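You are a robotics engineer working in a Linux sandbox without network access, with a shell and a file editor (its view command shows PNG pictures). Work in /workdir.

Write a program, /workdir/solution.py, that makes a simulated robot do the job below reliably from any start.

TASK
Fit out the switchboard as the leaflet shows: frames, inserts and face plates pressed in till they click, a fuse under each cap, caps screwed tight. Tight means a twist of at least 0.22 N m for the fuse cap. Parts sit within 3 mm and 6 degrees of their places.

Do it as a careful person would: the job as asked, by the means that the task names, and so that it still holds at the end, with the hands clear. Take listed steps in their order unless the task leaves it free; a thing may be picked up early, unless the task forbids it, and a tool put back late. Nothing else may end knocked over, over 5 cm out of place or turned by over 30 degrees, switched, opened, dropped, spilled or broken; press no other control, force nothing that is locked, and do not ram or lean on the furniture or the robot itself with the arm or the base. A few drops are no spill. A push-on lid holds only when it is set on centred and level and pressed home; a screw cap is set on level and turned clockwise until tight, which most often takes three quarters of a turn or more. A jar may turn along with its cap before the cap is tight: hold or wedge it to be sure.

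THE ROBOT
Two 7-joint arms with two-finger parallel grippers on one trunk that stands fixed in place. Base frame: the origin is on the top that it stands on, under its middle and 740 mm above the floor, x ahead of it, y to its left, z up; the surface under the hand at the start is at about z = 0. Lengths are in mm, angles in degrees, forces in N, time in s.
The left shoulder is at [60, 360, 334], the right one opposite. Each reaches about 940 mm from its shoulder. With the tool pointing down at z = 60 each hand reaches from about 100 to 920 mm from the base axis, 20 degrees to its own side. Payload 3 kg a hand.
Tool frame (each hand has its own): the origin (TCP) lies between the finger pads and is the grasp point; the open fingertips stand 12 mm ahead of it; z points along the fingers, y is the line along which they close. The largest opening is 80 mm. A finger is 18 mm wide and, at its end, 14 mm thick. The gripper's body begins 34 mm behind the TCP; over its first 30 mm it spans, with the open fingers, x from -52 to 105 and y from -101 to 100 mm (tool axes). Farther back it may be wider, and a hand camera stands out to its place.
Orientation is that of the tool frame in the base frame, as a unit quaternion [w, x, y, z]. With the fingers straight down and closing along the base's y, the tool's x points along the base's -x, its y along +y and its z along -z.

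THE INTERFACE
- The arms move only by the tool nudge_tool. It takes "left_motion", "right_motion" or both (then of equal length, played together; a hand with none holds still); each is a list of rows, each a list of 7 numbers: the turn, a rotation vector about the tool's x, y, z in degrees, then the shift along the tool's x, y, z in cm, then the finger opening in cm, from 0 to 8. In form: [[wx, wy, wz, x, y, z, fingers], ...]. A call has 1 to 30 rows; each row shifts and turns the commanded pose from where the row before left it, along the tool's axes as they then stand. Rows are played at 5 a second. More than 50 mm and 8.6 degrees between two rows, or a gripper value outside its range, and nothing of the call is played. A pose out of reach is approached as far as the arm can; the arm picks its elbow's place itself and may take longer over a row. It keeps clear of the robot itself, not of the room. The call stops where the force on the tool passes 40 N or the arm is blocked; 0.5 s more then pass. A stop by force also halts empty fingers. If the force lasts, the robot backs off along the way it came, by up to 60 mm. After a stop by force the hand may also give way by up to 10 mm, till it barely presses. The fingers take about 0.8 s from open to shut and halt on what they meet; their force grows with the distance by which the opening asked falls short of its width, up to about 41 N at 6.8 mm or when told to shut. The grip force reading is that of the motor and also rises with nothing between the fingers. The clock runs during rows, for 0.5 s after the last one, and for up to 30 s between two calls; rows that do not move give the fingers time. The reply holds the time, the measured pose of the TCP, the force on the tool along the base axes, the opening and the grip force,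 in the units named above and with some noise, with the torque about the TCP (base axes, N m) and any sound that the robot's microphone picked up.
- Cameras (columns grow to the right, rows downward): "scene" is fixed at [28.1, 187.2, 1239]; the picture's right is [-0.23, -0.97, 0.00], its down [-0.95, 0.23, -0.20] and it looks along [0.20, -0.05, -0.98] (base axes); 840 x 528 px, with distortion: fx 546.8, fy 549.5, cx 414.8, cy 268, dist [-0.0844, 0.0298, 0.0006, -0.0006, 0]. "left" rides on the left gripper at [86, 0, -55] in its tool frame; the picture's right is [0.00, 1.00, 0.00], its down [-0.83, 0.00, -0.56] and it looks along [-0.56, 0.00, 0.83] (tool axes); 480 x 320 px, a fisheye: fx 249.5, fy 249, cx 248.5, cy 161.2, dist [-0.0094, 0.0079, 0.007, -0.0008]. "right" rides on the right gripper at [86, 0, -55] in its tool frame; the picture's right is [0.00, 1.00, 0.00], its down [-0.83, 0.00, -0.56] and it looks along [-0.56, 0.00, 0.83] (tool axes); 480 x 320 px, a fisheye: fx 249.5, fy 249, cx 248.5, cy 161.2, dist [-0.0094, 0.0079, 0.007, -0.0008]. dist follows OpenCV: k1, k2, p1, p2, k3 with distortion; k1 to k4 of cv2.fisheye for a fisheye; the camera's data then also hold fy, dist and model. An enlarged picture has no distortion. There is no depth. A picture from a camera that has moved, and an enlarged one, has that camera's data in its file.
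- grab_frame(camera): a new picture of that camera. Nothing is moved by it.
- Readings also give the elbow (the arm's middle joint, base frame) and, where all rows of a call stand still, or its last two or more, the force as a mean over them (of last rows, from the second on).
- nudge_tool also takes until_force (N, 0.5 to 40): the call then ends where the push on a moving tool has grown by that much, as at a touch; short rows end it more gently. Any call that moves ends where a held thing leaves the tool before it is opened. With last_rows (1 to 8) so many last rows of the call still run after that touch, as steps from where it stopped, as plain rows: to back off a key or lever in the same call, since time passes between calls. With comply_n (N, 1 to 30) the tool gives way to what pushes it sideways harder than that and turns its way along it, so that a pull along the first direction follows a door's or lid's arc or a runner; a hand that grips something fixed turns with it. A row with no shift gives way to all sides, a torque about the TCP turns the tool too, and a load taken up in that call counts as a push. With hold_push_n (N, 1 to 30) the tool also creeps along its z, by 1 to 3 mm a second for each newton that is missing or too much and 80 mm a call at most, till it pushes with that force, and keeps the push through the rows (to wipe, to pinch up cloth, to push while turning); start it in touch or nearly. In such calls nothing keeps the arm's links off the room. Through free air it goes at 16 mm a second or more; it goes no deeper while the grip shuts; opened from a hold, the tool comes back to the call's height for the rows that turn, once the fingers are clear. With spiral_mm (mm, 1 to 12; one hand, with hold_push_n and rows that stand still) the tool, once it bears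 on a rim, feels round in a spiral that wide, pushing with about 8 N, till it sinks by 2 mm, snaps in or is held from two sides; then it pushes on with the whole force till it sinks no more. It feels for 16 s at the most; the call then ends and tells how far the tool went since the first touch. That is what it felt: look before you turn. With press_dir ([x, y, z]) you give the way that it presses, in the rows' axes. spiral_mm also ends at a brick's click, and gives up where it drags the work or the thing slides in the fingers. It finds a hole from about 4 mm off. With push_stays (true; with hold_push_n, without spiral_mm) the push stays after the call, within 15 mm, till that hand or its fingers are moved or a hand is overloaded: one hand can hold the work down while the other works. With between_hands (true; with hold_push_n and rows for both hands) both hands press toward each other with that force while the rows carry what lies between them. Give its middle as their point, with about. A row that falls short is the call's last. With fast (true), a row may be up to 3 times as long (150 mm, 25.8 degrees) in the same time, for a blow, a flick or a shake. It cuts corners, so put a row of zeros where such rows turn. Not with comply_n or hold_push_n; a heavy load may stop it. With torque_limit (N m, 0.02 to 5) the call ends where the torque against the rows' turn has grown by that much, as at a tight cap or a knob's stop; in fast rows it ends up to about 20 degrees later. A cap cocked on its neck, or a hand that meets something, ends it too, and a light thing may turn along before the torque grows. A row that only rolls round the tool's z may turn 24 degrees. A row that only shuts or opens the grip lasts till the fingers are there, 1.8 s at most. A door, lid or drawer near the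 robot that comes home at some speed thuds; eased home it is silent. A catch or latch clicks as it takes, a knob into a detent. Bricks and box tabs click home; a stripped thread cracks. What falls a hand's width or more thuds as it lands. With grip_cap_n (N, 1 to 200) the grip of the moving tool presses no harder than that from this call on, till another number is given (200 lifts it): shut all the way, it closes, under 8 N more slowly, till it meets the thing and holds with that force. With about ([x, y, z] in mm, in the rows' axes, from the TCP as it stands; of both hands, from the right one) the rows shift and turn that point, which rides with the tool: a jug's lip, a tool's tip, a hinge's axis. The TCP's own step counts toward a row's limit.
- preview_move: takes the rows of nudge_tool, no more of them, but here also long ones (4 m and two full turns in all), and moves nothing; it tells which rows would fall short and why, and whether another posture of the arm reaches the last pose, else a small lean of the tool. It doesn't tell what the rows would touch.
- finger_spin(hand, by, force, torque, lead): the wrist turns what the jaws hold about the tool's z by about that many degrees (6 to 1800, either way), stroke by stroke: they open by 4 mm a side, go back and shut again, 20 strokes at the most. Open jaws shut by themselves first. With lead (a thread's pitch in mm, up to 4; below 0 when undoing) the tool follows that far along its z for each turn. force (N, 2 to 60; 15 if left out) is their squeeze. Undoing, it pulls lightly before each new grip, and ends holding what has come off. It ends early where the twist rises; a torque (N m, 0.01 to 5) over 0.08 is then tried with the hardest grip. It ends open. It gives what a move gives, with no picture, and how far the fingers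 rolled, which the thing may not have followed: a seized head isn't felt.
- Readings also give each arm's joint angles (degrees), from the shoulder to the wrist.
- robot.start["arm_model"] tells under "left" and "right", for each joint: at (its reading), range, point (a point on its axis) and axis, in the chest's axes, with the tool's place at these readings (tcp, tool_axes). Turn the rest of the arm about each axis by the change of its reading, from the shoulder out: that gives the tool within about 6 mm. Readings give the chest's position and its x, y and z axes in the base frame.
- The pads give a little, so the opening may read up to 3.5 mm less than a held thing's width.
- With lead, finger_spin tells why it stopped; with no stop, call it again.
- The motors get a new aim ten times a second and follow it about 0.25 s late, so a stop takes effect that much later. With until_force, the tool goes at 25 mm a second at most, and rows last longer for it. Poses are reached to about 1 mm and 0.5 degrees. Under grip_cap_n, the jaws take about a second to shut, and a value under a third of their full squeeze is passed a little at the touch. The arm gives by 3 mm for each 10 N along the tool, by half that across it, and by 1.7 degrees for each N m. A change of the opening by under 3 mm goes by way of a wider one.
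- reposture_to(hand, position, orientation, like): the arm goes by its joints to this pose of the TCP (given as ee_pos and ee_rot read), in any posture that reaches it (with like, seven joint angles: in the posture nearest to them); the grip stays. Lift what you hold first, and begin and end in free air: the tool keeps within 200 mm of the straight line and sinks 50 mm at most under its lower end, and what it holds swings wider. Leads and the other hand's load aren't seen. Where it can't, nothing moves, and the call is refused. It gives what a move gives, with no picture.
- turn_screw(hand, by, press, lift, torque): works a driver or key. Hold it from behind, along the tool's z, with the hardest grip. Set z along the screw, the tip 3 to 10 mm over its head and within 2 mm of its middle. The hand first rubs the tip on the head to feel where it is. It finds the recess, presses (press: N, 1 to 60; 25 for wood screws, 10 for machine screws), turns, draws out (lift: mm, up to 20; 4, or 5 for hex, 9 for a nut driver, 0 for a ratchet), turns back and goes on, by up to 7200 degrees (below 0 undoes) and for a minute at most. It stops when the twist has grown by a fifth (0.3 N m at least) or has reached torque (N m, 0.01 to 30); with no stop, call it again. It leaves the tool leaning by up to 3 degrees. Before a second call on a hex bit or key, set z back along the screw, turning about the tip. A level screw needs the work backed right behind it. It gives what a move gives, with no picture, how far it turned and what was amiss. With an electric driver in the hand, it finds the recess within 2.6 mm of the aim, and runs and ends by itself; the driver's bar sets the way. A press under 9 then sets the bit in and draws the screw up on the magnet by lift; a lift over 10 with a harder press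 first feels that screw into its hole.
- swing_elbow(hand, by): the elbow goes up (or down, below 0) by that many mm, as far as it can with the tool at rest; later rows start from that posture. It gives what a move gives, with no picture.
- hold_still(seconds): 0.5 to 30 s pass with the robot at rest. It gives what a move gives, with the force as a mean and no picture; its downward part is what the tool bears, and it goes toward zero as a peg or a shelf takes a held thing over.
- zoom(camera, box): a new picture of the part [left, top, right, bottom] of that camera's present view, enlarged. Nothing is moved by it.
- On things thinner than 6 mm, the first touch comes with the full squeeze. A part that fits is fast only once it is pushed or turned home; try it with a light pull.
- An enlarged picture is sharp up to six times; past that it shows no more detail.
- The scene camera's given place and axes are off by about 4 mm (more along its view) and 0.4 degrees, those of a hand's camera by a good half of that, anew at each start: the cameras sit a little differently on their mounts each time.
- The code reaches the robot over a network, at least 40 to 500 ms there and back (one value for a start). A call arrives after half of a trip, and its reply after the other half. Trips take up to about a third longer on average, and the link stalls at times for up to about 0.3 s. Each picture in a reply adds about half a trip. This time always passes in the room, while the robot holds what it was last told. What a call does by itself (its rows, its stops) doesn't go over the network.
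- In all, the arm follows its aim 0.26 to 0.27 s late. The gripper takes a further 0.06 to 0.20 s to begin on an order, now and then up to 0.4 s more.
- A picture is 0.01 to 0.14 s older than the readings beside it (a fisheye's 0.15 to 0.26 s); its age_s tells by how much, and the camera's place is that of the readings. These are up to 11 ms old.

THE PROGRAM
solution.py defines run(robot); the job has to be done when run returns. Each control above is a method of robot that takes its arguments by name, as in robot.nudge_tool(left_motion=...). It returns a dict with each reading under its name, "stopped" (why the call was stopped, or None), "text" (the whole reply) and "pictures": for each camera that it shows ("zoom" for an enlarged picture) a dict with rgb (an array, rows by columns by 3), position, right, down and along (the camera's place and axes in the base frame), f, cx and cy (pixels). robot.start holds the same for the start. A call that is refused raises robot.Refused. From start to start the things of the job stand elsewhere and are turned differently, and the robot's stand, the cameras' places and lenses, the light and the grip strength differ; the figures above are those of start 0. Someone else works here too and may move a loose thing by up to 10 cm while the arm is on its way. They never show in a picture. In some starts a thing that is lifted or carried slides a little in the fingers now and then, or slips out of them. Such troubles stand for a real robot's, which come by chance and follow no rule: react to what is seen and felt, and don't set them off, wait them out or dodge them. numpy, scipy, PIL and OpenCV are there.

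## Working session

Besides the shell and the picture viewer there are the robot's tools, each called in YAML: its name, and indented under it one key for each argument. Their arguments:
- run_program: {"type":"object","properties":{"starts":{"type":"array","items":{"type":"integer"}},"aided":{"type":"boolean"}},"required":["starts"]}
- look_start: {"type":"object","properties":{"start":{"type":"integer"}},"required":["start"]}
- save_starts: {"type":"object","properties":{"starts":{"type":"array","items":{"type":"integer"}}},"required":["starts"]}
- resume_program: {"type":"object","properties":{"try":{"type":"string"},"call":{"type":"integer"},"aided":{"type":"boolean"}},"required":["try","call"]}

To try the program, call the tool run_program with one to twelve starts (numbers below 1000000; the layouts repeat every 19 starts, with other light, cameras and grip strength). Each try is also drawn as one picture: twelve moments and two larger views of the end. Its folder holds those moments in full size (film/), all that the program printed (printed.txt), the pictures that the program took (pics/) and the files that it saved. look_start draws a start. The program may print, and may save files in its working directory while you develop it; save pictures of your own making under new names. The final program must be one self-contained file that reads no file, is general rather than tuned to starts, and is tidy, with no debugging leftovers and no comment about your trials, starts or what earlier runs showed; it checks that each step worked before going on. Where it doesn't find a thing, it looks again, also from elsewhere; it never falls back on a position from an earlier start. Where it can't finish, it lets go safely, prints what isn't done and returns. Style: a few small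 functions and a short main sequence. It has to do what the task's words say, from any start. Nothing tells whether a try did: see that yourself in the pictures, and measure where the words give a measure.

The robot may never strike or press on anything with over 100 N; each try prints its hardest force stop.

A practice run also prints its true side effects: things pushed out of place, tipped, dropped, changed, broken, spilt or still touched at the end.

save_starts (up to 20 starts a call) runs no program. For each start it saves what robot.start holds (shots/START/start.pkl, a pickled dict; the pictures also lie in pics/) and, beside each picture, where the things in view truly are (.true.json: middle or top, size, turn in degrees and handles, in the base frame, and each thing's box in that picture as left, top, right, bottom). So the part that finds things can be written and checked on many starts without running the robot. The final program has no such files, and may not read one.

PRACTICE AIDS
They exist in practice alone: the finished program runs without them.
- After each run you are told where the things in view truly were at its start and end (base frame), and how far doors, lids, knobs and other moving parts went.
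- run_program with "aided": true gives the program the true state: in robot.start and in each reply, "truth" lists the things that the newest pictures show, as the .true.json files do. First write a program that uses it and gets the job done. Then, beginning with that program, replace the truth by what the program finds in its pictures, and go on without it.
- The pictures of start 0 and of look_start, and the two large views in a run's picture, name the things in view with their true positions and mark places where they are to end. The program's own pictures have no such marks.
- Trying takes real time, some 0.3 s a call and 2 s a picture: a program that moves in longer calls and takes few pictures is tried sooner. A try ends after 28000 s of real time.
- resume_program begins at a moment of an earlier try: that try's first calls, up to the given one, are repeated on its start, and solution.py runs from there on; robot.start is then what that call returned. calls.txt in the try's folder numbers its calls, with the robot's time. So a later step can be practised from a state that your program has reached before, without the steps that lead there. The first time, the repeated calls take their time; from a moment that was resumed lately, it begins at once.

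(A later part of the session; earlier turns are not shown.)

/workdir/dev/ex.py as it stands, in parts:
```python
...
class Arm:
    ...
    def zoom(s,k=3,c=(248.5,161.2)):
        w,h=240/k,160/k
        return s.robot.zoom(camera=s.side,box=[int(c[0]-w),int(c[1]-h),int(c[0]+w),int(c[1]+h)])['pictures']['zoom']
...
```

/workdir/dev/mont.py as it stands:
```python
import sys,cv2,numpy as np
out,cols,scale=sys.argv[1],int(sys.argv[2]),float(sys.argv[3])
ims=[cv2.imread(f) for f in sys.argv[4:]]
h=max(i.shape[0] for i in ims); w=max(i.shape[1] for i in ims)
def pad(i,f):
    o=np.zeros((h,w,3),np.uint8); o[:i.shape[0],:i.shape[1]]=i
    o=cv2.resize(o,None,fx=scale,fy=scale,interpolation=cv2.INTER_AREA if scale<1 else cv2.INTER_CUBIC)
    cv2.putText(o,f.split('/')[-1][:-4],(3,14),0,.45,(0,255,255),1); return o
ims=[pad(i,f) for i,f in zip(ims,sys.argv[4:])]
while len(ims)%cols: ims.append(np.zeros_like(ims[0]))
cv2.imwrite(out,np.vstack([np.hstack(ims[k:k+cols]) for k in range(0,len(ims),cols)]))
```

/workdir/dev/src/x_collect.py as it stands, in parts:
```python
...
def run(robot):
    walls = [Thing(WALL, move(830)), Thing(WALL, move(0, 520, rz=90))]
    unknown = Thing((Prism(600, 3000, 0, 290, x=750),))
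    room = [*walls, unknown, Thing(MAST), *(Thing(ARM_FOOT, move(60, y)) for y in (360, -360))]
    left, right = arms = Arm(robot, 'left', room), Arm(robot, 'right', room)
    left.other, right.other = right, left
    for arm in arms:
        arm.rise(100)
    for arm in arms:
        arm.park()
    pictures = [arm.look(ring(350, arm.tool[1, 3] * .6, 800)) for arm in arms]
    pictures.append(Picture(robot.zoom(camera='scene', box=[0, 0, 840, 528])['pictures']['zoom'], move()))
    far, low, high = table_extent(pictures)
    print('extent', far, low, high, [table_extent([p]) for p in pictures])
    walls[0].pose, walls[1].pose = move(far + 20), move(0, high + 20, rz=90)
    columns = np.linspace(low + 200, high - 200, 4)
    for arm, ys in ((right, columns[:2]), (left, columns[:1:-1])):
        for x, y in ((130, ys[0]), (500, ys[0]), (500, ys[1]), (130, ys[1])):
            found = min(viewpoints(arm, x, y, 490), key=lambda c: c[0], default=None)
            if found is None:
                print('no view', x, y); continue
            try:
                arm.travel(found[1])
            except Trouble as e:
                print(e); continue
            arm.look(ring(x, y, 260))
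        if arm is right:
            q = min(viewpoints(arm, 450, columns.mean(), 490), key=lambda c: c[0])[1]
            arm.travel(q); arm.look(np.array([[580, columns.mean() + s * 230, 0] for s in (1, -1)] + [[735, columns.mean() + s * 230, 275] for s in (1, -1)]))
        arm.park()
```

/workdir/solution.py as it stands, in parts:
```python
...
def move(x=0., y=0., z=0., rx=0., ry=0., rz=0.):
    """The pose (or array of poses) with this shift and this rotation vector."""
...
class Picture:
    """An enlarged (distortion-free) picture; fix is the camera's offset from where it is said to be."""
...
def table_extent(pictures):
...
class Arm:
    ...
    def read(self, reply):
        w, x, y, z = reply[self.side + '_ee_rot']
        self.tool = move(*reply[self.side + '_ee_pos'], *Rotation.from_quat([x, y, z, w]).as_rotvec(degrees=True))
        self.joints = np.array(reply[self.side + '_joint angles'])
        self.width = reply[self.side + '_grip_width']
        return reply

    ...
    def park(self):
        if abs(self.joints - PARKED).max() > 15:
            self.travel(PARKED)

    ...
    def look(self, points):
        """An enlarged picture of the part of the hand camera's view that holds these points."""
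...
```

run_program:
  starts: [9,22]

```text
start 9: the program ran to its end; ended at 40 s after 27 calls; force stops 0; side effects: none; picture: runs/014_start9/film.png
truly, at the start (base frame, mm): cartridge fuse middle [470.0, -163.0, 18.0], turned 37.0 degrees; cartridge fuse middle [471.0, -254.0, 18.0], turned -7.0 degrees; black mounting frame middle [348.0, 78.0, 7.0], turned -69.0 degrees; socket insert middle [245.0, -453.0, 13.0], turned -107.0 degrees; socket insert middle [181.0, -573.0, 13.0], turned -59.0 degrees; socket insert middle [461.0, -603.0, 13.0], turned 102.0 degrees; face plate middle [497.0, -40.0, 5.0], turned -176.0 degrees; grey mounting frame middle [163.0, 5.0, 7.0], turned -24.0 degrees; switch insert middle [224.0, -248.0, 13.0], turned 144.0 degrees; pilot lamp middle [186.0, -151.0, 13.0], turned 128.0 degrees; switch insert middle [624.0, -553.0, 13.0], turned -179.0 degrees; face plate middle [535.0, 132.0, 5.0], turned 123.0 degrees; green mounting frame middle [105.0, 219.0, 7.0], turned -42.0 degrees; blank insert middle [255.0, -681.0, 13.0], turned -66.0 degrees; bell push middle [163.0, -236.0, 13.0], turned -90.0 degrees; blank insert middle [391.0, -713.0, 13.0], turned 170.0 degrees
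truly, at the end (base frame, mm): cartridge fuse middle [470.0, -163.0, 18.0], turned 37.0 degrees; cartridge fuse middle [471.0, -254.0, 18.0], turned -7.0 degrees; black mounting frame middle [348.0, 78.0, 7.0], turned -69.0 degrees; socket insert middle [245.0, -453.0, 13.0], turned -107.0 degrees; socket insert middle [461.0, -603.0, 13.0], turned 102.0 degrees; face plate middle [497.0, -40.0, 5.0], turned -176.0 degrees; grey mounting frame middle [163.0, 5.0, 7.0], turned -24.0 degrees; switch insert middle [224.0, -248.0, 13.0], turned 144.0 degrees; pilot lamp middle [186.0, -151.0, 13.0], turned 128.0 degrees; switch insert middle [624.0, -553.0, 13.0], turned -179.0 degrees; face plate middle [535.0, 132.0, 5.0], turned 123.0 degrees; green mounting frame middle [105.0, 219.0, 7.0], turned -42.0 degrees; blank insert middle [255.0, -681.0, 13.0], turned -66.0 degrees; bell push middle [163.0, -236.0, 13.0], turned -90.0 degrees; blank insert middle [391.0, -713.0, 13.0], turned 170.0 degrees; face plate middle [415.0, 350.0, 5.0], turned -138.0 degrees
extent 830.0 -900.0 510.0 [(np.float64(830.0), np.float64(-900.0), np.float64(500.0)), (np.float64(830.0), np.float64(-900.0), np.float64(490.0)), (np.float64(810.0), np.float64(-880.0), np.float64(510.0))]

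start 22: the program ran to its end; ended at 53 s after 31 calls; force stops 0; side effects: none; picture: runs/014_start22/film.png
truly, at the start (base frame, mm): cartridge fuse middle [429.0, -231.0, 18.0], turned 2.0 degrees; cartridge fuse middle [340.0, -136.0, 18.0], turned -106.0 degrees; black mounting frame middle [-17.0, 507.0, 7.0], turned 166.0 degrees; socket insert middle [103.0, 36.0, 13.0], turned -15.0 degrees; socket insert middle [139.0, 147.0, 13.0], turned -131.0 degrees; socket insert middle [461.0, 98.0, 13.0], turned 39.0 degrees; face plate middle [465.0, 481.0, 5.0], turned -99.0 degrees; grey mounting frame middle [245.0, 668.0, 7.0], turned 5.0 degrees; switch insert middle [356.0, -43.0, 13.0], turned -111.0 degrees; pilot lamp middle [176.0, 230.0, 13.0], turned -46.0 degrees; switch insert middle [234.0, -47.0, 13.0], turned -166.0 degrees; face plate middle [290.0, 848.0, 5.0], turned 61.0 degrees; green mounting frame middle [201.0, 521.0, 7.0], turned -73.0 degrees; blank insert middle [439.0, 323.0, 13.0], turned 54.0 degrees; bell push middle [190.0, 34.0, 13.0], turned 2.0 degrees; blank insert middle [351.0, -219.0, 13.0], turned -9.0 degrees
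truly, at the end (base frame, mm): cartridge fuse middle [429.0, -231.0, 18.0], turned 2.0 degrees; cartridge fuse middle [340.0, -136.0, 18.0], turned -106.0 degrees; black mounting frame middle [-17.0, 507.0, 7.0], turned 166.0 degrees; socket insert middle [103.0, 36.0, 13.0], turned -15.0 degrees; socket insert middle [139.0, 147.0, 13.0], turned -131.0 degrees; socket insert middle [461.0, 98.0, 13.0], turned 39.0 degrees; face plate middle [465.0, 481.0, 5.0], turned -99.0 degrees; grey mounting frame middle [245.0, 668.0, 7.0], turned 5.0 degrees; switch insert middle [356.0, -43.0, 13.0], turned -111.0 degrees; pilot lamp middle [176.0, 230.0, 13.0], turned -46.0 degrees; switch insert middle [234.0, -47.0, 13.0], turned -166.0 degrees; face plate middle [290.0, 848.0, 5.0], turned 61.0 degrees; green mounting frame middle [201.0, 521.0, 7.0], turned -73.0 degrees; blank insert middle [439.0, 323.0, 13.0], turned 54.0 degrees; bell push middle [190.0, 34.0, 13.0], turned 2.0 degrees; blank insert middle [351.0, -219.0, 13.0], turned -9.0 degrees
extent 790.0 -450.0 940.0 [(np.float64(770.0), np.float64(-440.0), np.float64(940.0)), (np.float64(780.0), np.float64(-450.0), np.float64(430.0)), (np.float64(790.0), np.float64(-450.0), np.float64(940.0))]
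```

```bash
cd /workdir; python dev/mont.py /tmp/m.png 4 .9 runs/014_start22/pics/*zoom.png; cat runs/014_start22/calls.txt | tr '\n' ';'
```

```text
1 1.5 s nudge_tool;2 3.0 s nudge_tool;3 4.9 s reposture_to;4 7.7 s reposture_to;5 8.0 s zoom;6 8.3 s zoom;7 8.7 s zoom;8 12.5 s reposture_to;9 12.7 s zoom;10 15.9 s reposture_to;11 16.1 s zoom;12 18.5 s reposture_to;13 20.5 s reposture_to;14 20.7 s zoom;15 23.2 s reposture_to;16 25.3 s reposture_to;17 27.6 s reposture_to;18 27.8 s zoom;19 30.8 s reposture_to;20 31.0 s zoom;21 33.9 s reposture_to;22 35.9 s reposture_to;23 39.0 s reposture_to;24 39.2 s zoom;25 41.8 s reposture_to;26 42.0 s zoom;27 45.1 s reposture_to;28 45.3 s zoom;29 49.4 s reposture_to;30 49.6 s zoom;31 53.0 s reposture_to;
```

View /tmp/m.png

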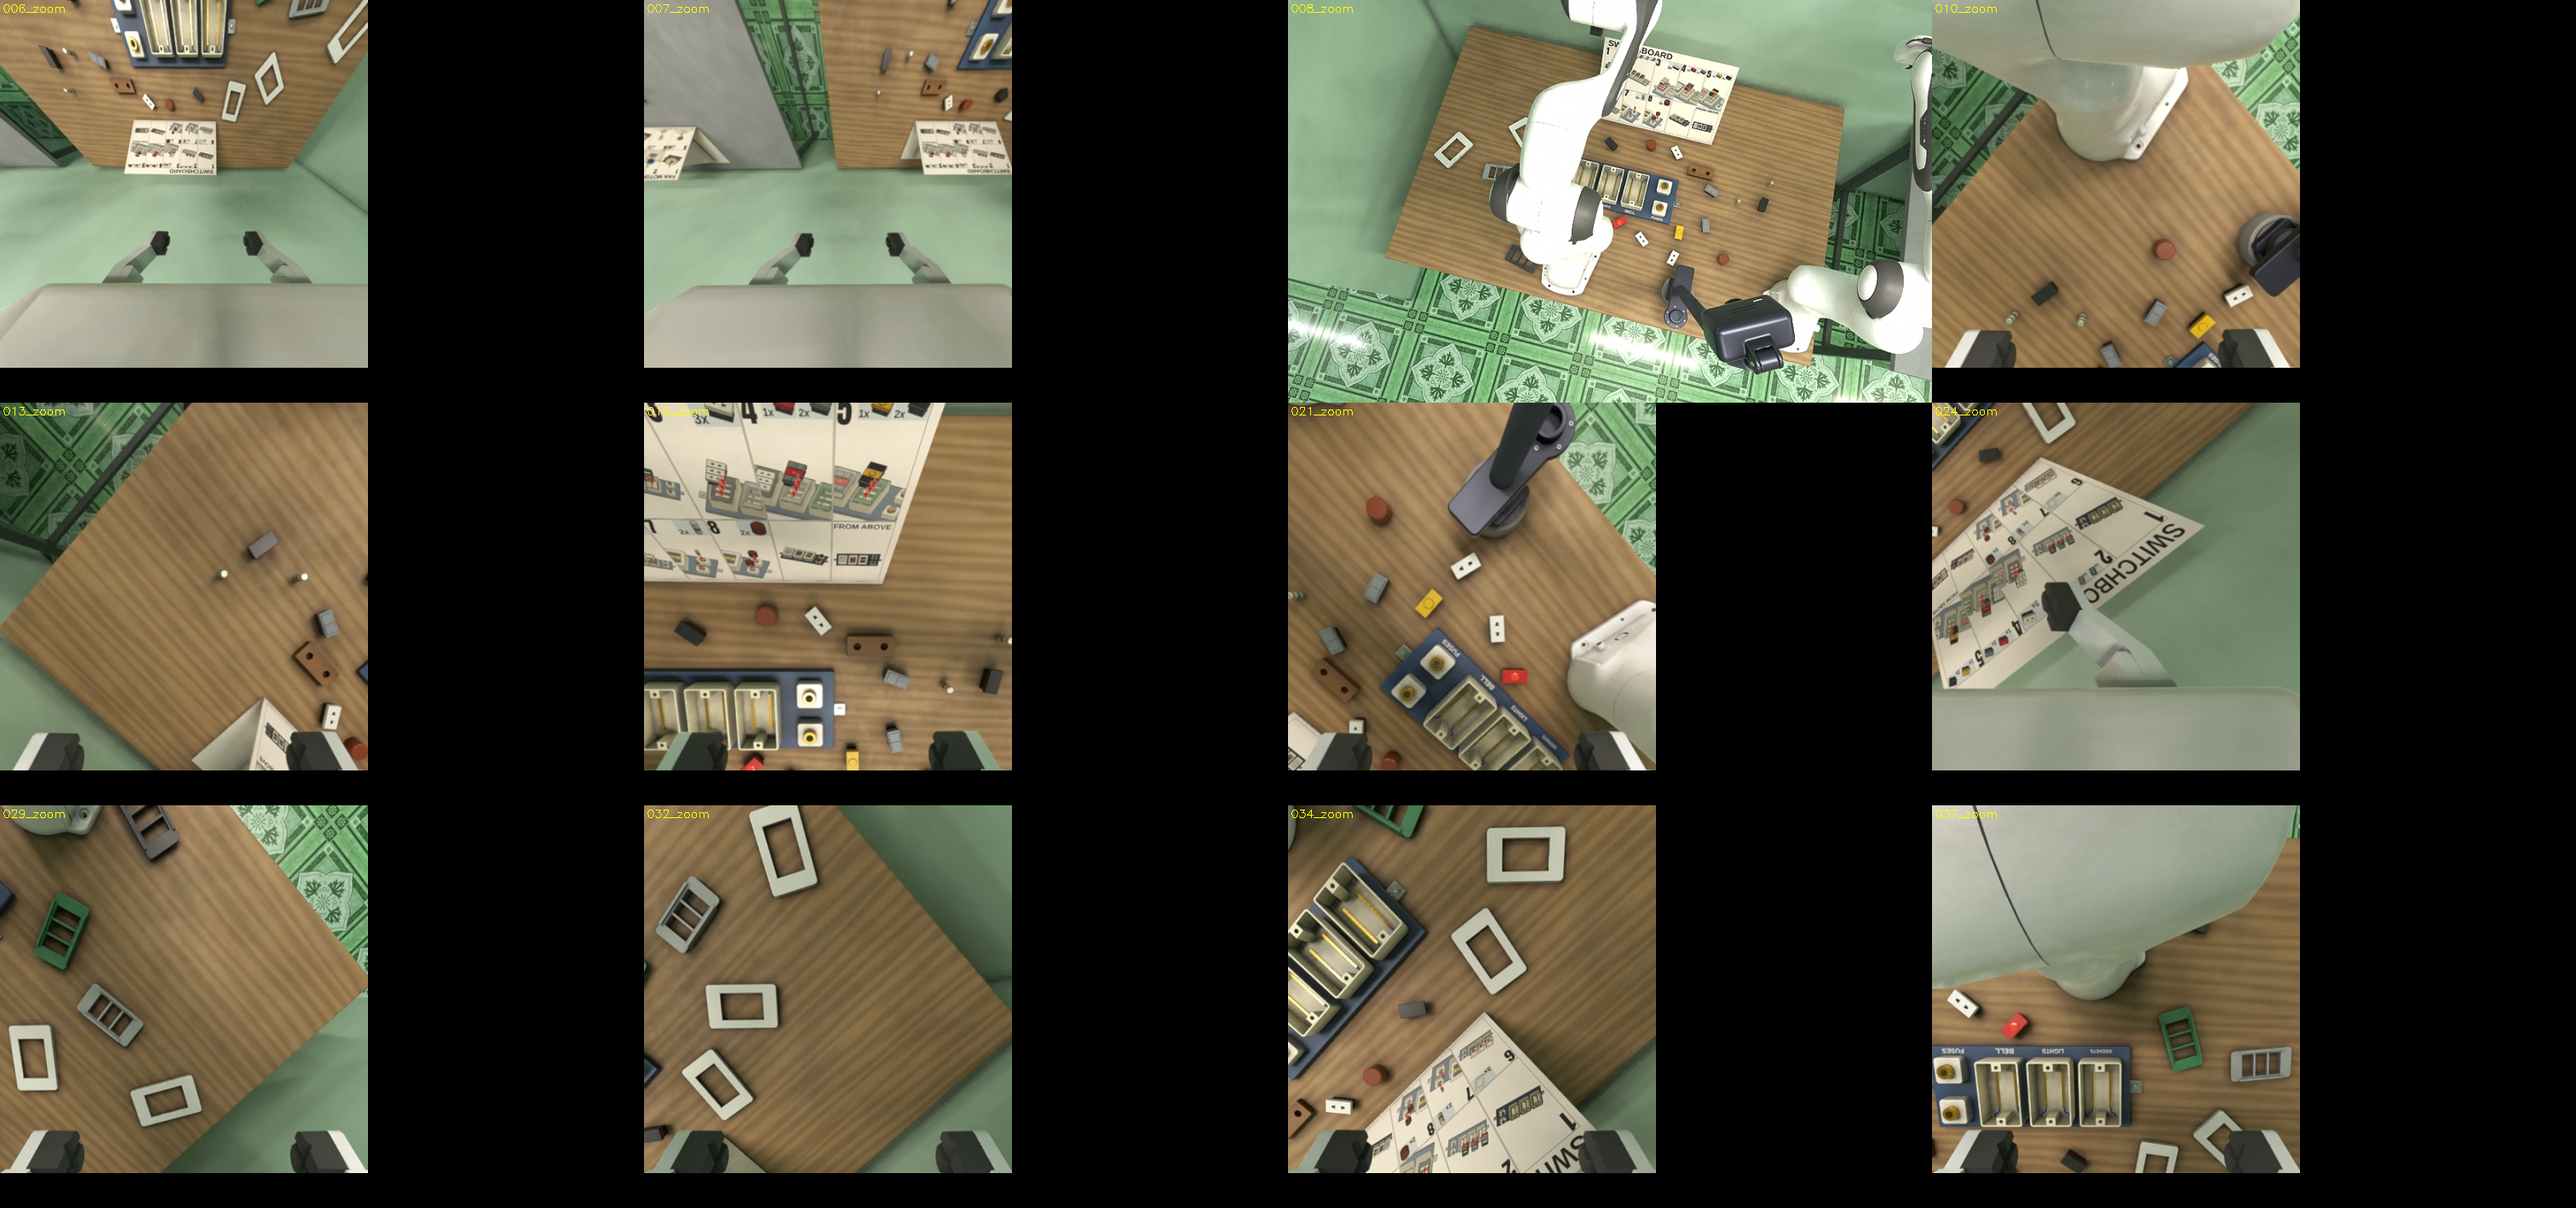

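```bash
cd /workdir/dev; python - <<'E'
p='src/x_collect.py'; s=open(p).read()
a=s.index("        if arm is right:"); b=s.index("        arm.park()\n",a)
s=s[:a]+s[b:]
s=s.replace("""    pictures.append(Picture(robot.zoom(camera='scene', box=[0, 0, 840, 528])['pictures']['zoom'], move()))\n""","")
s=s.replace("""    print('extent', far, low, high, [table_extent([p]) for p in pictures])\n""","""    middle = (low + high) / 2
    arms[int(middle < 0)].look(np.array([[x, middle + s * 230, z] for s in (1, -1) for x, z in ((560, 0), (735, 275))]))\n""")
open(p,'w').write(s)
E
cat src/a_* src/b_* src/c_* src/d_* src/e_* src/x_collect.py > ../solution.py
```

```text
(no output)
```

run_program:
  starts: [19,20,21,23,24,25,26,27,29]

```text
start 19: the program ran to its end; ended at 40 s after 24 calls; force stops 0; side effects: none; picture: runs/015_start19/film.png
truly, at the start (base frame, mm): cartridge fuse middle [517.0, -231.0, 18.0], turned 101.0 degrees; cartridge fuse middle [274.0, -172.0, 18.0], turned -87.0 degrees; black mounting frame middle [250.0, 412.0, 7.0], turned -38.0 degrees; socket insert middle [562.0, -157.0, 13.0], turned 114.0 degrees; socket insert middle [221.0, -299.0, 13.0], turned -170.0 degrees; socket insert middle [422.0, -400.0, 13.0], turned -153.0 degrees; face plate middle [483.0, 332.0, 5.0], turned -94.0 degrees; grey mounting frame middle [137.0, 562.0, 7.0], turned 178.0 degrees; switch insert middle [187.0, -23.0, 13.0], turned 157.0 degrees; pilot lamp middle [650.0, -224.0, 13.0], turned 125.0 degrees; switch insert middle [168.0, -232.0, 13.0], turned -172.0 degrees; face plate middle [464.0, 471.0, 5.0], turned -90.0 degrees; green mounting frame middle [144.0, 177.0, 7.0], turned 60.0 degrees; blank insert middle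 [210.0, 58.0, 13.0], turned -42.0 degrees; bell push middle [132.0, -120.0, 13.0], turned -77.0 degrees; blank insert middle [327.0, -150.0, 13.0], turned -104.0 degrees
truly, at the end (base frame, mm): cartridge fuse middle [517.0, -231.0, 18.0], turned 101.0 degrees; cartridge fuse middle [274.0, -172.0, 18.0], turned -87.0 degrees; black mounting frame middle [250.0, 412.0, 7.0], turned -38.0 degrees; socket insert middle [562.0, -157.0, 13.0], turned 114.0 degrees; socket insert middle [221.0, -299.0, 13.0], turned -170.0 degrees; socket insert middle [422.0, -400.0, 13.0], turned -153.0 degrees; face plate middle [483.0, 332.0, 5.0], turned -94.0 degrees; grey mounting frame middle [137.0, 562.0, 7.0], turned 178.0 degrees; switch insert middle [187.0, -23.0, 13.0], turned 157.0 degrees; pilot lamp middle [650.0, -224.0, 13.0], turned 125.0 degrees; switch insert middle [168.0, -232.0, 13.0], turned -172.0 degrees; face plate middle [464.0, 471.0, 5.0], turned -90.0 degrees; green mounting frame middle [144.0, 177.0, 7.0], turned 60.0 degrees; blank insert middle [210.0, 58.0, 13.0], turned -42.0 degrees; bell push middle [132.0, -120.0, 13.0], turned -77.0 degrees; blank insert middle [327.0, -150.0, 13.0], turned -104.0 degrees

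start 20: the program ran to its end; ended at 40 s after 25 calls; force stops 0; side effects: none; picture: runs/015_start20/film.png
truly, at the start (base frame, mm): cartridge fuse middle [370.0, 10.0, 6.0], turned 90.0 degrees; cartridge fuse middle [254.0, 118.0, 18.0], turned 147.0 degrees; black mounting frame middle [161.0, 197.0, 7.0], turned 117.0 degrees; socket insert middle [305.0, -102.0, 13.0], turned 166.0 degrees; socket insert middle [347.0, -328.0, 13.0], turned -67.0 degrees; socket insert middle [509.0, 63.0, 13.0], turned 142.0 degrees; face plate middle [512.0, 179.0, 5.0], turned -2.0 degrees; grey mounting frame middle [289.0, 724.0, 7.0], turned 52.0 degrees; switch insert middle [81.0, -211.0, 13.0], turned -30.0 degrees; pilot lamp middle [555.0, -115.0, 13.0], turned 52.0 degrees; switch insert middle [454.0, -187.0, 13.0], turned 174.0 degrees; face plate middle [383.0, 487.0, 5.0], turned -89.0 degrees; green mounting frame middle [619.0, 530.0, 7.0], turned -10.0 degrees; blank insert middle [387.0, -259.0, 13.0], turned 176.0 degrees; bell push middle [75.0, -73.0, 13.0], turned 48.0 degrees; blank insert middle [202.0, -311.0, 13.0], turned 97.0 degrees
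truly, at the end (base frame, mm): cartridge fuse middle [370.0, 10.0, 6.0], turned 90.0 degrees; cartridge fuse middle [254.0, 118.0, 18.0], turned 147.0 degrees; black mounting frame middle [161.0, 197.0, 7.0], turned 117.0 degrees; socket insert middle [305.0, -102.0, 13.0], turned 166.0 degrees; socket insert middle [347.0, -328.0, 13.0], turned -67.0 degrees; socket insert middle [509.0, 63.0, 13.0], turned 142.0 degrees; face plate middle [512.0, 179.0, 5.0], turned -2.0 degrees; grey mounting frame middle [289.0, 724.0, 7.0], turned 52.0 degrees; switch insert middle [81.0, -211.0, 13.0], turned -30.0 degrees; pilot lamp middle [555.0, -115.0, 13.0], turned 52.0 degrees; switch insert middle [454.0, -187.0, 13.0], turned 174.0 degrees; face plate middle [383.0, 487.0, 5.0], turned -89.0 degrees; green mounting frame middle [619.0, 530.0, 7.0], turned -10.0 degrees; blank insert middle [387.0, -259.0, 13.0], turned 176.0 degrees; bell push middle [75.0, -73.0, 13.0], turned 48.0 degrees; blank insert middle [202.0, -311.0, 13.0], turned 97.0 degrees

start 21: the program ran to its end; ended at 34 s after 25 calls; force stops 0; side effects: none; picture: runs/015_start21/film.png
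truly, at the start (base frame, mm): cartridge fuse middle [399.0, -197.0, 18.0], turned -97.0 degrees; cartridge fuse middle [292.0, -184.0, 18.0], turned 59.0 degrees; socket insert middle [341.0, -291.0, 13.0], turned 100.0 degrees; socket insert middle [188.0, -189.0, 13.0], turned 86.0 degrees; socket insert middle [445.0, -290.0, 13.0], turned 45.0 degrees; face plate middle [481.0, 151.0, 5.0], turned 10.0 degrees; grey mounting frame middle [437.0, 334.0, 7.0], turned -92.0 degrees; switch insert middle [423.0, -431.0, 13.0], turned 175.0 degrees; pilot lamp middle [210.0, 46.0, 13.0], turned 33.0 degrees; switch insert middle [481.0, -384.0, 13.0], turned -172.0 degrees; face plate middle [486.0, 463.0, 5.0], turned -118.0 degrees; green mounting frame middle [131.0, 70.0, 7.0], turned -173.0 degrees; blank insert middle [501.0, 15.0, 13.0], turned -135.0 degrees; bell push middle [212.0, -21.0, 13.0], turned 107.0 degrees; blank insert middle [124.0, -167.0, 13.0], turned 98.0 degrees; face plate middle [410.0, 606.0, 5.0], turned -81.0 degrees
truly, at the end (base frame, mm): cartridge fuse middle [399.0, -197.0, 18.0], turned -97.0 degrees; cartridge fuse middle [292.0, -184.0, 18.0], turned 59.0 degrees; black mounting frame middle [152.0, 462.0, 7.0], turned 20.0 degrees; socket insert middle [341.0, -291.0, 13.0], turned 100.0 degrees; socket insert middle [188.0, -189.0, 13.0], turned 86.0 degrees; socket insert middle [445.0, -290.0, 13.0], turned 45.0 degrees; face plate middle [481.0, 151.0, 5.0], turned 10.0 degrees; grey mounting frame middle [437.0, 334.0, 7.0], turned -92.0 degrees; switch insert middle [423.0, -431.0, 13.0], turned 175.0 degrees; pilot lamp middle [210.0, 46.0, 13.0], turned 33.0 degrees; switch insert middle [481.0, -384.0, 13.0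], turned -172.0 degrees; face plate middle [486.0, 463.0, 5.0], turned -118.0 degrees; green mounting frame middle [131.0, 70.0, 7.0], turned -173.0 degrees; blank insert middle [501.0, 15.0, 13.0], turned -135.0 degrees; bell push middle [212.0, -21.0, 13.0], turned 107.0 degrees; blank insert middle [124.0, -167.0, 13.0], turned 98.0 degrees

start 23: the program ran to its end; ended at 46 s after 25 calls; force stops 0; side effects: none; picture: runs/015_start23/film.png
truly, at the start (base frame, mm): cartridge fuse middle [451.0, -87.0, 18.0], turned -139.0 degrees; cartridge fuse middle [454.0, -18.0, 18.0], turned 71.0 degrees; black mounting frame middle [341.0, 191.0, 7.0], turned -157.0 degrees; socket insert middle [423.0, -536.0, 13.0], turned -77.0 degrees; socket insert middle [102.0, -202.0, 13.0], turned 0.0 degrees; socket insert middle [485.0, -249.0, 13.0], turned -140.0 degrees; face plate middle [527.0, 130.0, 5.0], turned -83.0 degrees; grey mounting frame middle [238.0, 385.0, 7.0], turned -130.0 degrees; switch insert middle [369.0, -631.0, 13.0], turned -129.0 degrees; pilot lamp middle [249.0, -311.0, 13.0], turned -164.0 degrees; switch insert middle [301.0, -628.0, 13.0], turned -46.0 degrees; face plate middle [465.0, 231.0, 5.0], turned -90.0 degrees; green mounting frame middle [162.0, 197.0, 7.0], turned 23.0 degrees; blank insert middle [570.0, -549.0, 13.0], turned -102.0 degrees; blank insert middle [512.0, -137.0, 13.0], turned 39.0 degrees; face plate middle [570.0, 366.0, 5.0], turned 132.0 degrees
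truly, at the end (base frame, mm): cartridge fuse middle [451.0, -87.0, 18.0], turned -139.0 degrees; cartridge fuse middle [454.0, -18.0, 18.0], turned 71.0 degrees; black mounting frame middle [341.0, 191.0, 7.0], turned -157.0 degrees; socket insert middle [423.0, -536.0, 13.0], turned -77.0 degrees; socket insert middle [102.0, -202.0, 13.0], turned 0.0 degrees; socket insert middle [485.0, -249.0, 13.0], turned -140.0 degrees; face plate middle [527.0, 130.0, 5.0], turned -83.0 degrees; grey mounting frame middle [238.0, 385.0, 7.0], turned -130.0 degrees; switch insert middle [369.0, -631.0, 13.0], turned -129.0 degrees; pilot lamp middle [249.0, -311.0, 13.0], turned -164.0 degrees; switch insert middle [301.0, -628.0, 13.0], turned -46.0 degrees; face plate middle [465.0, 231.0, 5.0], turned -90.0 degrees; green mounting frame middle [162.0, 197.0, 7.0], turned 23.0 degrees; blank insert middle [570.0, -549.0, 13.0], turned -102.0 degrees; blank insert middle [512.0, -137.0, 13.0], turned 39.0 degrees; face plate middle [570.0, 366.0, 5.0], turned 132.0 degrees

start 24: the program ran to its end; ended at 45 s after 28 calls; force stops 0; side effects: none; picture: runs/015_start24/film.png
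truly, at the start (base frame, mm): cartridge fuse middle [458.0, 65.0, 18.0], turned 111.0 degrees; cartridge fuse middle [276.0, 14.0, 18.0], turned -82.0 degrees; black mounting frame middle [108.0, 544.0, 7.0], turned 99.0 degrees; socket insert middle [493.0, -155.0, 13.0], turned 121.0 degrees; socket insert middle [113.0, 104.0, 13.0], turned -48.0 degrees; socket insert middle [319.0, -231.0, 13.0], turned 166.0 degrees; face plate middle [490.0, 234.0, 5.0], turned -171.0 degrees; grey mounting frame middle [182.0, 683.0, 7.0], turned -37.0 degrees; switch insert middle [413.0, -160.0, 13.0], turned -128.0 degrees; pilot lamp middle [403.0, -23.0, 13.0], turned -121.0 degrees; switch insert middle [526.0, 12.0, 13.0], turned -156.0 degrees; face plate middle [438.0, 548.0, 5.0], turned -84.0 degrees; green mounting frame middle [280.0, 498.0, 7.0], turned -25.0 degrees; blank insert middle [173.0, -276.0, 13.0], turned -26.0 degrees; bell push middle [502.0, -241.0, 13.0], turned -165.0 degrees; blank insert middle [585.0, -135.0, 13.0], turned 122.0 degrees
truly, at the end (base frame, mm): cartridge fuse middle [458.0, 65.0, 18.0], turned 111.0 degrees; cartridge fuse middle [276.0, 14.0, 18.0], turned -82.0 degrees; black mounting frame middle [108.0, 544.0, 7.0], turned 99.0 degrees; socket insert middle [493.0, -155.0, 13.0], turned 121.0 degrees; socket insert middle [113.0, 104.0, 13.0], turned -48.0 degrees; socket insert middle [319.0, -231.0, 13.0], turned 166.0 degrees; face plate middle [490.0, 234.0, 5.0], turned -171.0 degrees; grey mounting frame middle [182.0, 683.0, 7.0], turned -37.0 degrees; switch insert middle [413.0, -160.0, 13.0], turned -128.0 degrees; pilot lamp middle [403.0, -23.0, 13.0], turned -121.0 degrees; switch insert middle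 [526.0, 12.0, 13.0], turned -156.0 degrees; face plate middle [438.0, 548.0, 5.0], turned -84.0 degrees; green mounting frame middle [280.0, 498.0, 7.0], turned -25.0 degrees; blank insert middle [173.0, -276.0, 13.0], turned -26.0 degrees; bell push middle [502.0, -241.0, 13.0], turned -165.0 degrees; blank insert middle [585.0, -135.0, 13.0], turned 122.0 degrees

start 25: the program ran to its end; ended at 50 s after 28 calls; force stops 0; side effects: none; picture: runs/015_start25/film.png
truly, at the start (base frame, mm): cartridge fuse middle [138.0, 30.0, 18.0], turned -133.0 degrees; cartridge fuse middle [467.0, 183.0, 18.0], turned -11.0 degrees; black mounting frame middle [269.0, 752.0, 7.0], turned 93.0 degrees; socket insert middle [643.0, -91.0, 13.0], turned -163.0 degrees; socket insert middle [148.0, 84.0, 13.0], turned -130.0 degrees; socket insert middle [551.0, -79.0, 13.0], turned 86.0 degrees; face plate middle [487.0, 437.0, 5.0], turned -91.0 degrees; grey mounting frame middle [131.0, 545.0, 7.0], turned -21.0 degrees; switch insert middle [234.0, -3.0, 13.0], turned -48.0 degrees; pilot lamp middle [505.0, -274.0, 13.0], turned -27.0 degrees; switch insert middle [282.0, -138.0, 13.0], turned 166.0 degrees; face plate middle [350.0, 587.0, 5.0], turned -126.0 degrees; green mounting frame middle [347.0, 445.0, 7.0], turned 111.0 degrees; blank insert middle [396.0, -165.0, 13.0], turned -161.0 degrees; bell push middle [120.0, -97.0, 13.0], turned -125.0 degrees; blank insert middle [227.0, 126.0, 13.0], turned -75.0 degrees
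truly, at the end (base frame, mm): cartridge fuse middle [138.0, 30.0, 18.0], turned -133.0 degrees; cartridge fuse middle [467.0, 183.0, 18.0], turned -11.0 degrees; black mounting frame middle [269.0, 752.0, 7.0], turned 93.0 degrees; socket insert middle [643.0, -91.0, 13.0], turned -163.0 degrees; socket insert middle [148.0, 84.0, 13.0], turned -130.0 degrees; socket insert middle [551.0, -79.0, 13.0], turned 86.0 degrees; face plate middle [487.0, 437.0, 5.0], turned -91.0 degrees; grey mounting frame middle [131.0, 545.0, 7.0], turned -21.0 degrees; switch insert middle [234.0, -3.0, 13.0], turned -48.0 degrees; pilot lamp middle [505.0, -274.0, 13.0], turned -27.0 degrees; switch insert middle [282.0, -138.0, 13.0], turned 166.0 degrees; face plate middle [350.0, 587.0, 5.0], turned -126.0 degrees; green mounting frame middle [347.0, 445.0, 7.0], turned 111.0 degrees; blank insert middle [396.0, -165.0, 13.0], turned -161.0 degrees; bell push middle [120.0, -97.0, 13.0], turned -125.0 degrees; blank insert middle [227.0, 126.0, 13.0], turned -75.0 degrees

start 26: the program ran to its end; ended at 36 s after 25 calls; force stops 0; side effects: none; picture: runs/015_start26/film.png
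truly, at the start (base frame, mm): cartridge fuse middle [228.0, -250.0, 18.0], turned 108.0 degrees; cartridge fuse middle [433.0, -160.0, 18.0], turned 66.0 degrees; black mounting frame middle [327.0, 154.0, 7.0], turned -72.0 degrees; socket insert middle [622.0, -325.0, 13.0], turned 58.0 degrees; socket insert middle [478.0, -97.0, 13.0], turned 141.0 degrees; socket insert middle [215.0, -400.0, 13.0], turned 138.0 degrees; face plate middle [495.0, 60.0, 5.0], turned 6.0 degrees; grey mounting frame middle [314.0, 264.0, 7.0], turned -73.0 degrees; switch insert middle [253.0, -606.0, 13.0], turned -9.0 degrees; pilot lamp middle [497.0, -541.0, 13.0], turned -77.0 degrees; face plate middle [477.0, 270.0, 5.0], turned -112.0 degrees; green mounting frame middle [113.0, 50.0, 7.0], turned 9.0 degrees; blank insert middle [436.0, -508.0, 13.0], turned -9.0 degrees; bell push middle [307.0, -422.0, 13.0], turned -41.0 degrees; blank insert middle [563.0, -469.0, 13.0], turned 86.0 degrees; face plate middle [543.0, 454.0, 5.0], turned 171.0 degrees
truly, at the end (base frame, mm): cartridge fuse middle [228.0, -250.0, 18.0], turned 108.0 degrees; cartridge fuse middle [433.0, -160.0, 18.0], turned 66.0 degrees; black mounting frame middle [327.0, 154.0, 7.0], turned -72.0 degrees; socket insert middle [622.0, -325.0, 13.0], turned 58.0 degrees; socket insert middle [478.0, -97.0, 13.0], turned 141.0 degrees; socket insert middle [215.0, -400.0, 13.0], turned 138.0 degrees; face plate middle [495.0, 60.0, 5.0], turned 6.0 degrees; grey mounting frame middle [314.0, 264.0, 7.0], turned -73.0 degrees; switch insert middle [253.0, -606.0, 13.0], turned -9.0 degrees; pilot lamp middle [497.0, -541.0, 13.0], turned -77.0 degrees; face plate middle [477.0, 270.0, 5.0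], turned -112.0 degrees; green mounting frame middle [113.0, 50.0, 7.0], turned 9.0 degrees; blank insert middle [436.0, -508.0, 13.0], turned -9.0 degrees; bell push middle [307.0, -422.0, 13.0], turned -41.0 degrees; blank insert middle [563.0, -469.0, 13.0], turned 86.0 degrees; face plate middle [543.0, 454.0, 5.0], turned 171.0 degrees

start 27: the program ran to its end; ended at 58 s after 27 calls; force stops 0; side effects: none; picture: runs/015_start27/film.png
truly, at the start (base frame, mm): cartridge fuse middle [78.0, -58.0, 18.0], turned 87.0 degrees; cartridge fuse middle [578.0, -195.0, 18.0], turned -81.0 degrees; black mounting frame middle [320.0, 596.0, 7.0], turned -5.0 degrees; socket insert middle [181.0, 75.0, 13.0], turned 157.0 degrees; socket insert middle [411.0, -140.0, 13.0], turned -120.0 degrees; socket insert middle [500.0, -127.0, 13.0], turned -91.0 degrees; face plate middle [502.0, 374.0, 5.0], turned -87.0 degrees; switch insert middle [591.0, -17.0, 13.0], turned -71.0 degrees; pilot lamp middle [347.0, -226.0, 13.0], turned 60.0 degrees; switch insert middle [179.0, -46.0, 13.0], turned -175.0 degrees; face plate middle [487.0, 518.0, 5.0], turned -80.0 degrees; green mounting frame middle [288.0, 471.0, 7.0], turned 59.0 degrees; blank insert middle [468.0, 116.0, 13.0], turned 140.0 degrees; bell push middle [604.0, -106.0, 13.0], turned -103.0 degrees; blank insert middle [254.0, -87.0, 13.0], turned -36.0 degrees; face plate middle [475.0, 653.0, 5.0], turned -170.0 degrees
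truly, at the end (base frame, mm): cartridge fuse middle [78.0, -58.0, 18.0], turned 87.0 degrees; cartridge fuse middle [578.0, -195.0, 18.0], turned -81.0 degrees; black mounting frame middle [320.0, 596.0, 7.0], turned -5.0 degrees; socket insert middle [181.0, 75.0, 13.0], turned 157.0 degrees; socket insert middle [411.0, -140.0, 13.0], turned -120.0 degrees; socket insert middle [500.0, -127.0, 13.0], turned -91.0 degrees; face plate middle [502.0, 374.0, 5.0], turned -87.0 degrees; switch insert middle [591.0, -17.0, 13.0], turned -71.0 degrees; pilot lamp middle [347.0, -226.0, 13.0], turned 60.0 degrees; switch insert middle [179.0, -46.0, 13.0], turned -175.0 degrees; face plate middle [487.0, 518.0, 5.0], turned -80.0 degrees; green mounting frame middle [288.0, 471.0, 7.0], turned 59.0 degrees; blank insert middle [468.0, 116.0, 13.0], turned 140.0 degrees; bell push middle [604.0, -106.0, 13.0], turned -103.0 degrees; blank insert middle [254.0, -87.0, 13.0], turned -36.0 degrees; face plate middle [475.0, 653.0, 5.0], turned -170.0 degrees

start 29: the program ran to its end; ended at 44 s after 27 calls; force stops 0; side effects: none; picture: runs/015_start29/film.png
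truly, at the start (base frame, mm): cartridge fuse middle [551.0, -194.0, 18.0], turned -24.0 degrees; cartridge fuse middle [489.0, -166.0, 18.0], turned -28.0 degrees; black mounting frame middle [219.0, 480.0, 7.0], turned 7.0 degrees; socket insert middle [140.0, 92.0, 13.0], turned -89.0 degrees; socket insert middle [408.0, -220.0, 13.0], turned -59.0 degrees; socket insert middle [558.0, -86.0, 13.0], turned -171.0 degrees; face plate middle [495.0, 423.0, 5.0], turned -99.0 degrees; grey mounting frame middle [250.0, 779.0, 7.0], turned -27.0 degrees; switch insert middle [504.0, 142.0, 13.0], turned 3.0 degrees; pilot lamp middle [239.0, 266.0, 13.0], turned -75.0 degrees; switch insert middle [312.0, -103.0, 13.0], turned -46.0 degrees; face plate middle [516.0, 523.0, 5.0], turned -91.0 degrees; green mounting frame middle [305.0, 620.0, 7.0], turned 36.0 degrees; blank insert middle [376.0, -327.0, 13.0], turned -103.0 degrees; bell push middle [126.0, -156.0, 13.0], turned 62.0 degrees; blank insert middle [185.0, -45.0, 13.0], turned 87.0 degrees
truly, at the end (base frame, mm): cartridge fuse middle [551.0, -194.0, 18.0], turned -24.0 degrees; cartridge fuse middle [489.0, -166.0, 18.0], turned -28.0 degrees; black mounting frame middle [219.0, 480.0, 7.0], turned 7.0 degrees; socket insert middle [140.0, 92.0, 13.0], turned -89.0 degrees; socket insert middle [408.0, -220.0, 13.0], turned -59.0 degrees; socket insert middle [558.0, -86.0, 13.0], turned -171.0 degrees; face plate middle [495.0, 423.0, 5.0], turned -99.0 degrees; grey mounting frame middle [250.0, 779.0, 7.0], turned -27.0 degrees; switch insert middle [504.0, 142.0, 13.0], turned 3.0 degrees; pilot lamp middle [239.0, 266.0, 13.0], turned -75.0 degrees; switch insert middle [312.0, -103.0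, 13.0], turned -46.0 degrees; face plate middle [516.0, 523.0, 5.0], turned -91.0 degrees; green mounting frame middle [305.0, 620.0, 7.0], turned 36.0 degrees; blank insert middle [376.0, -327.0, 13.0], turned -103.0 degrees; bell push middle [126.0, -156.0, 13.0], turned 62.0 degrees; blank insert middle [185.0, -45.0, 13.0], turned 87.0 degrees
```

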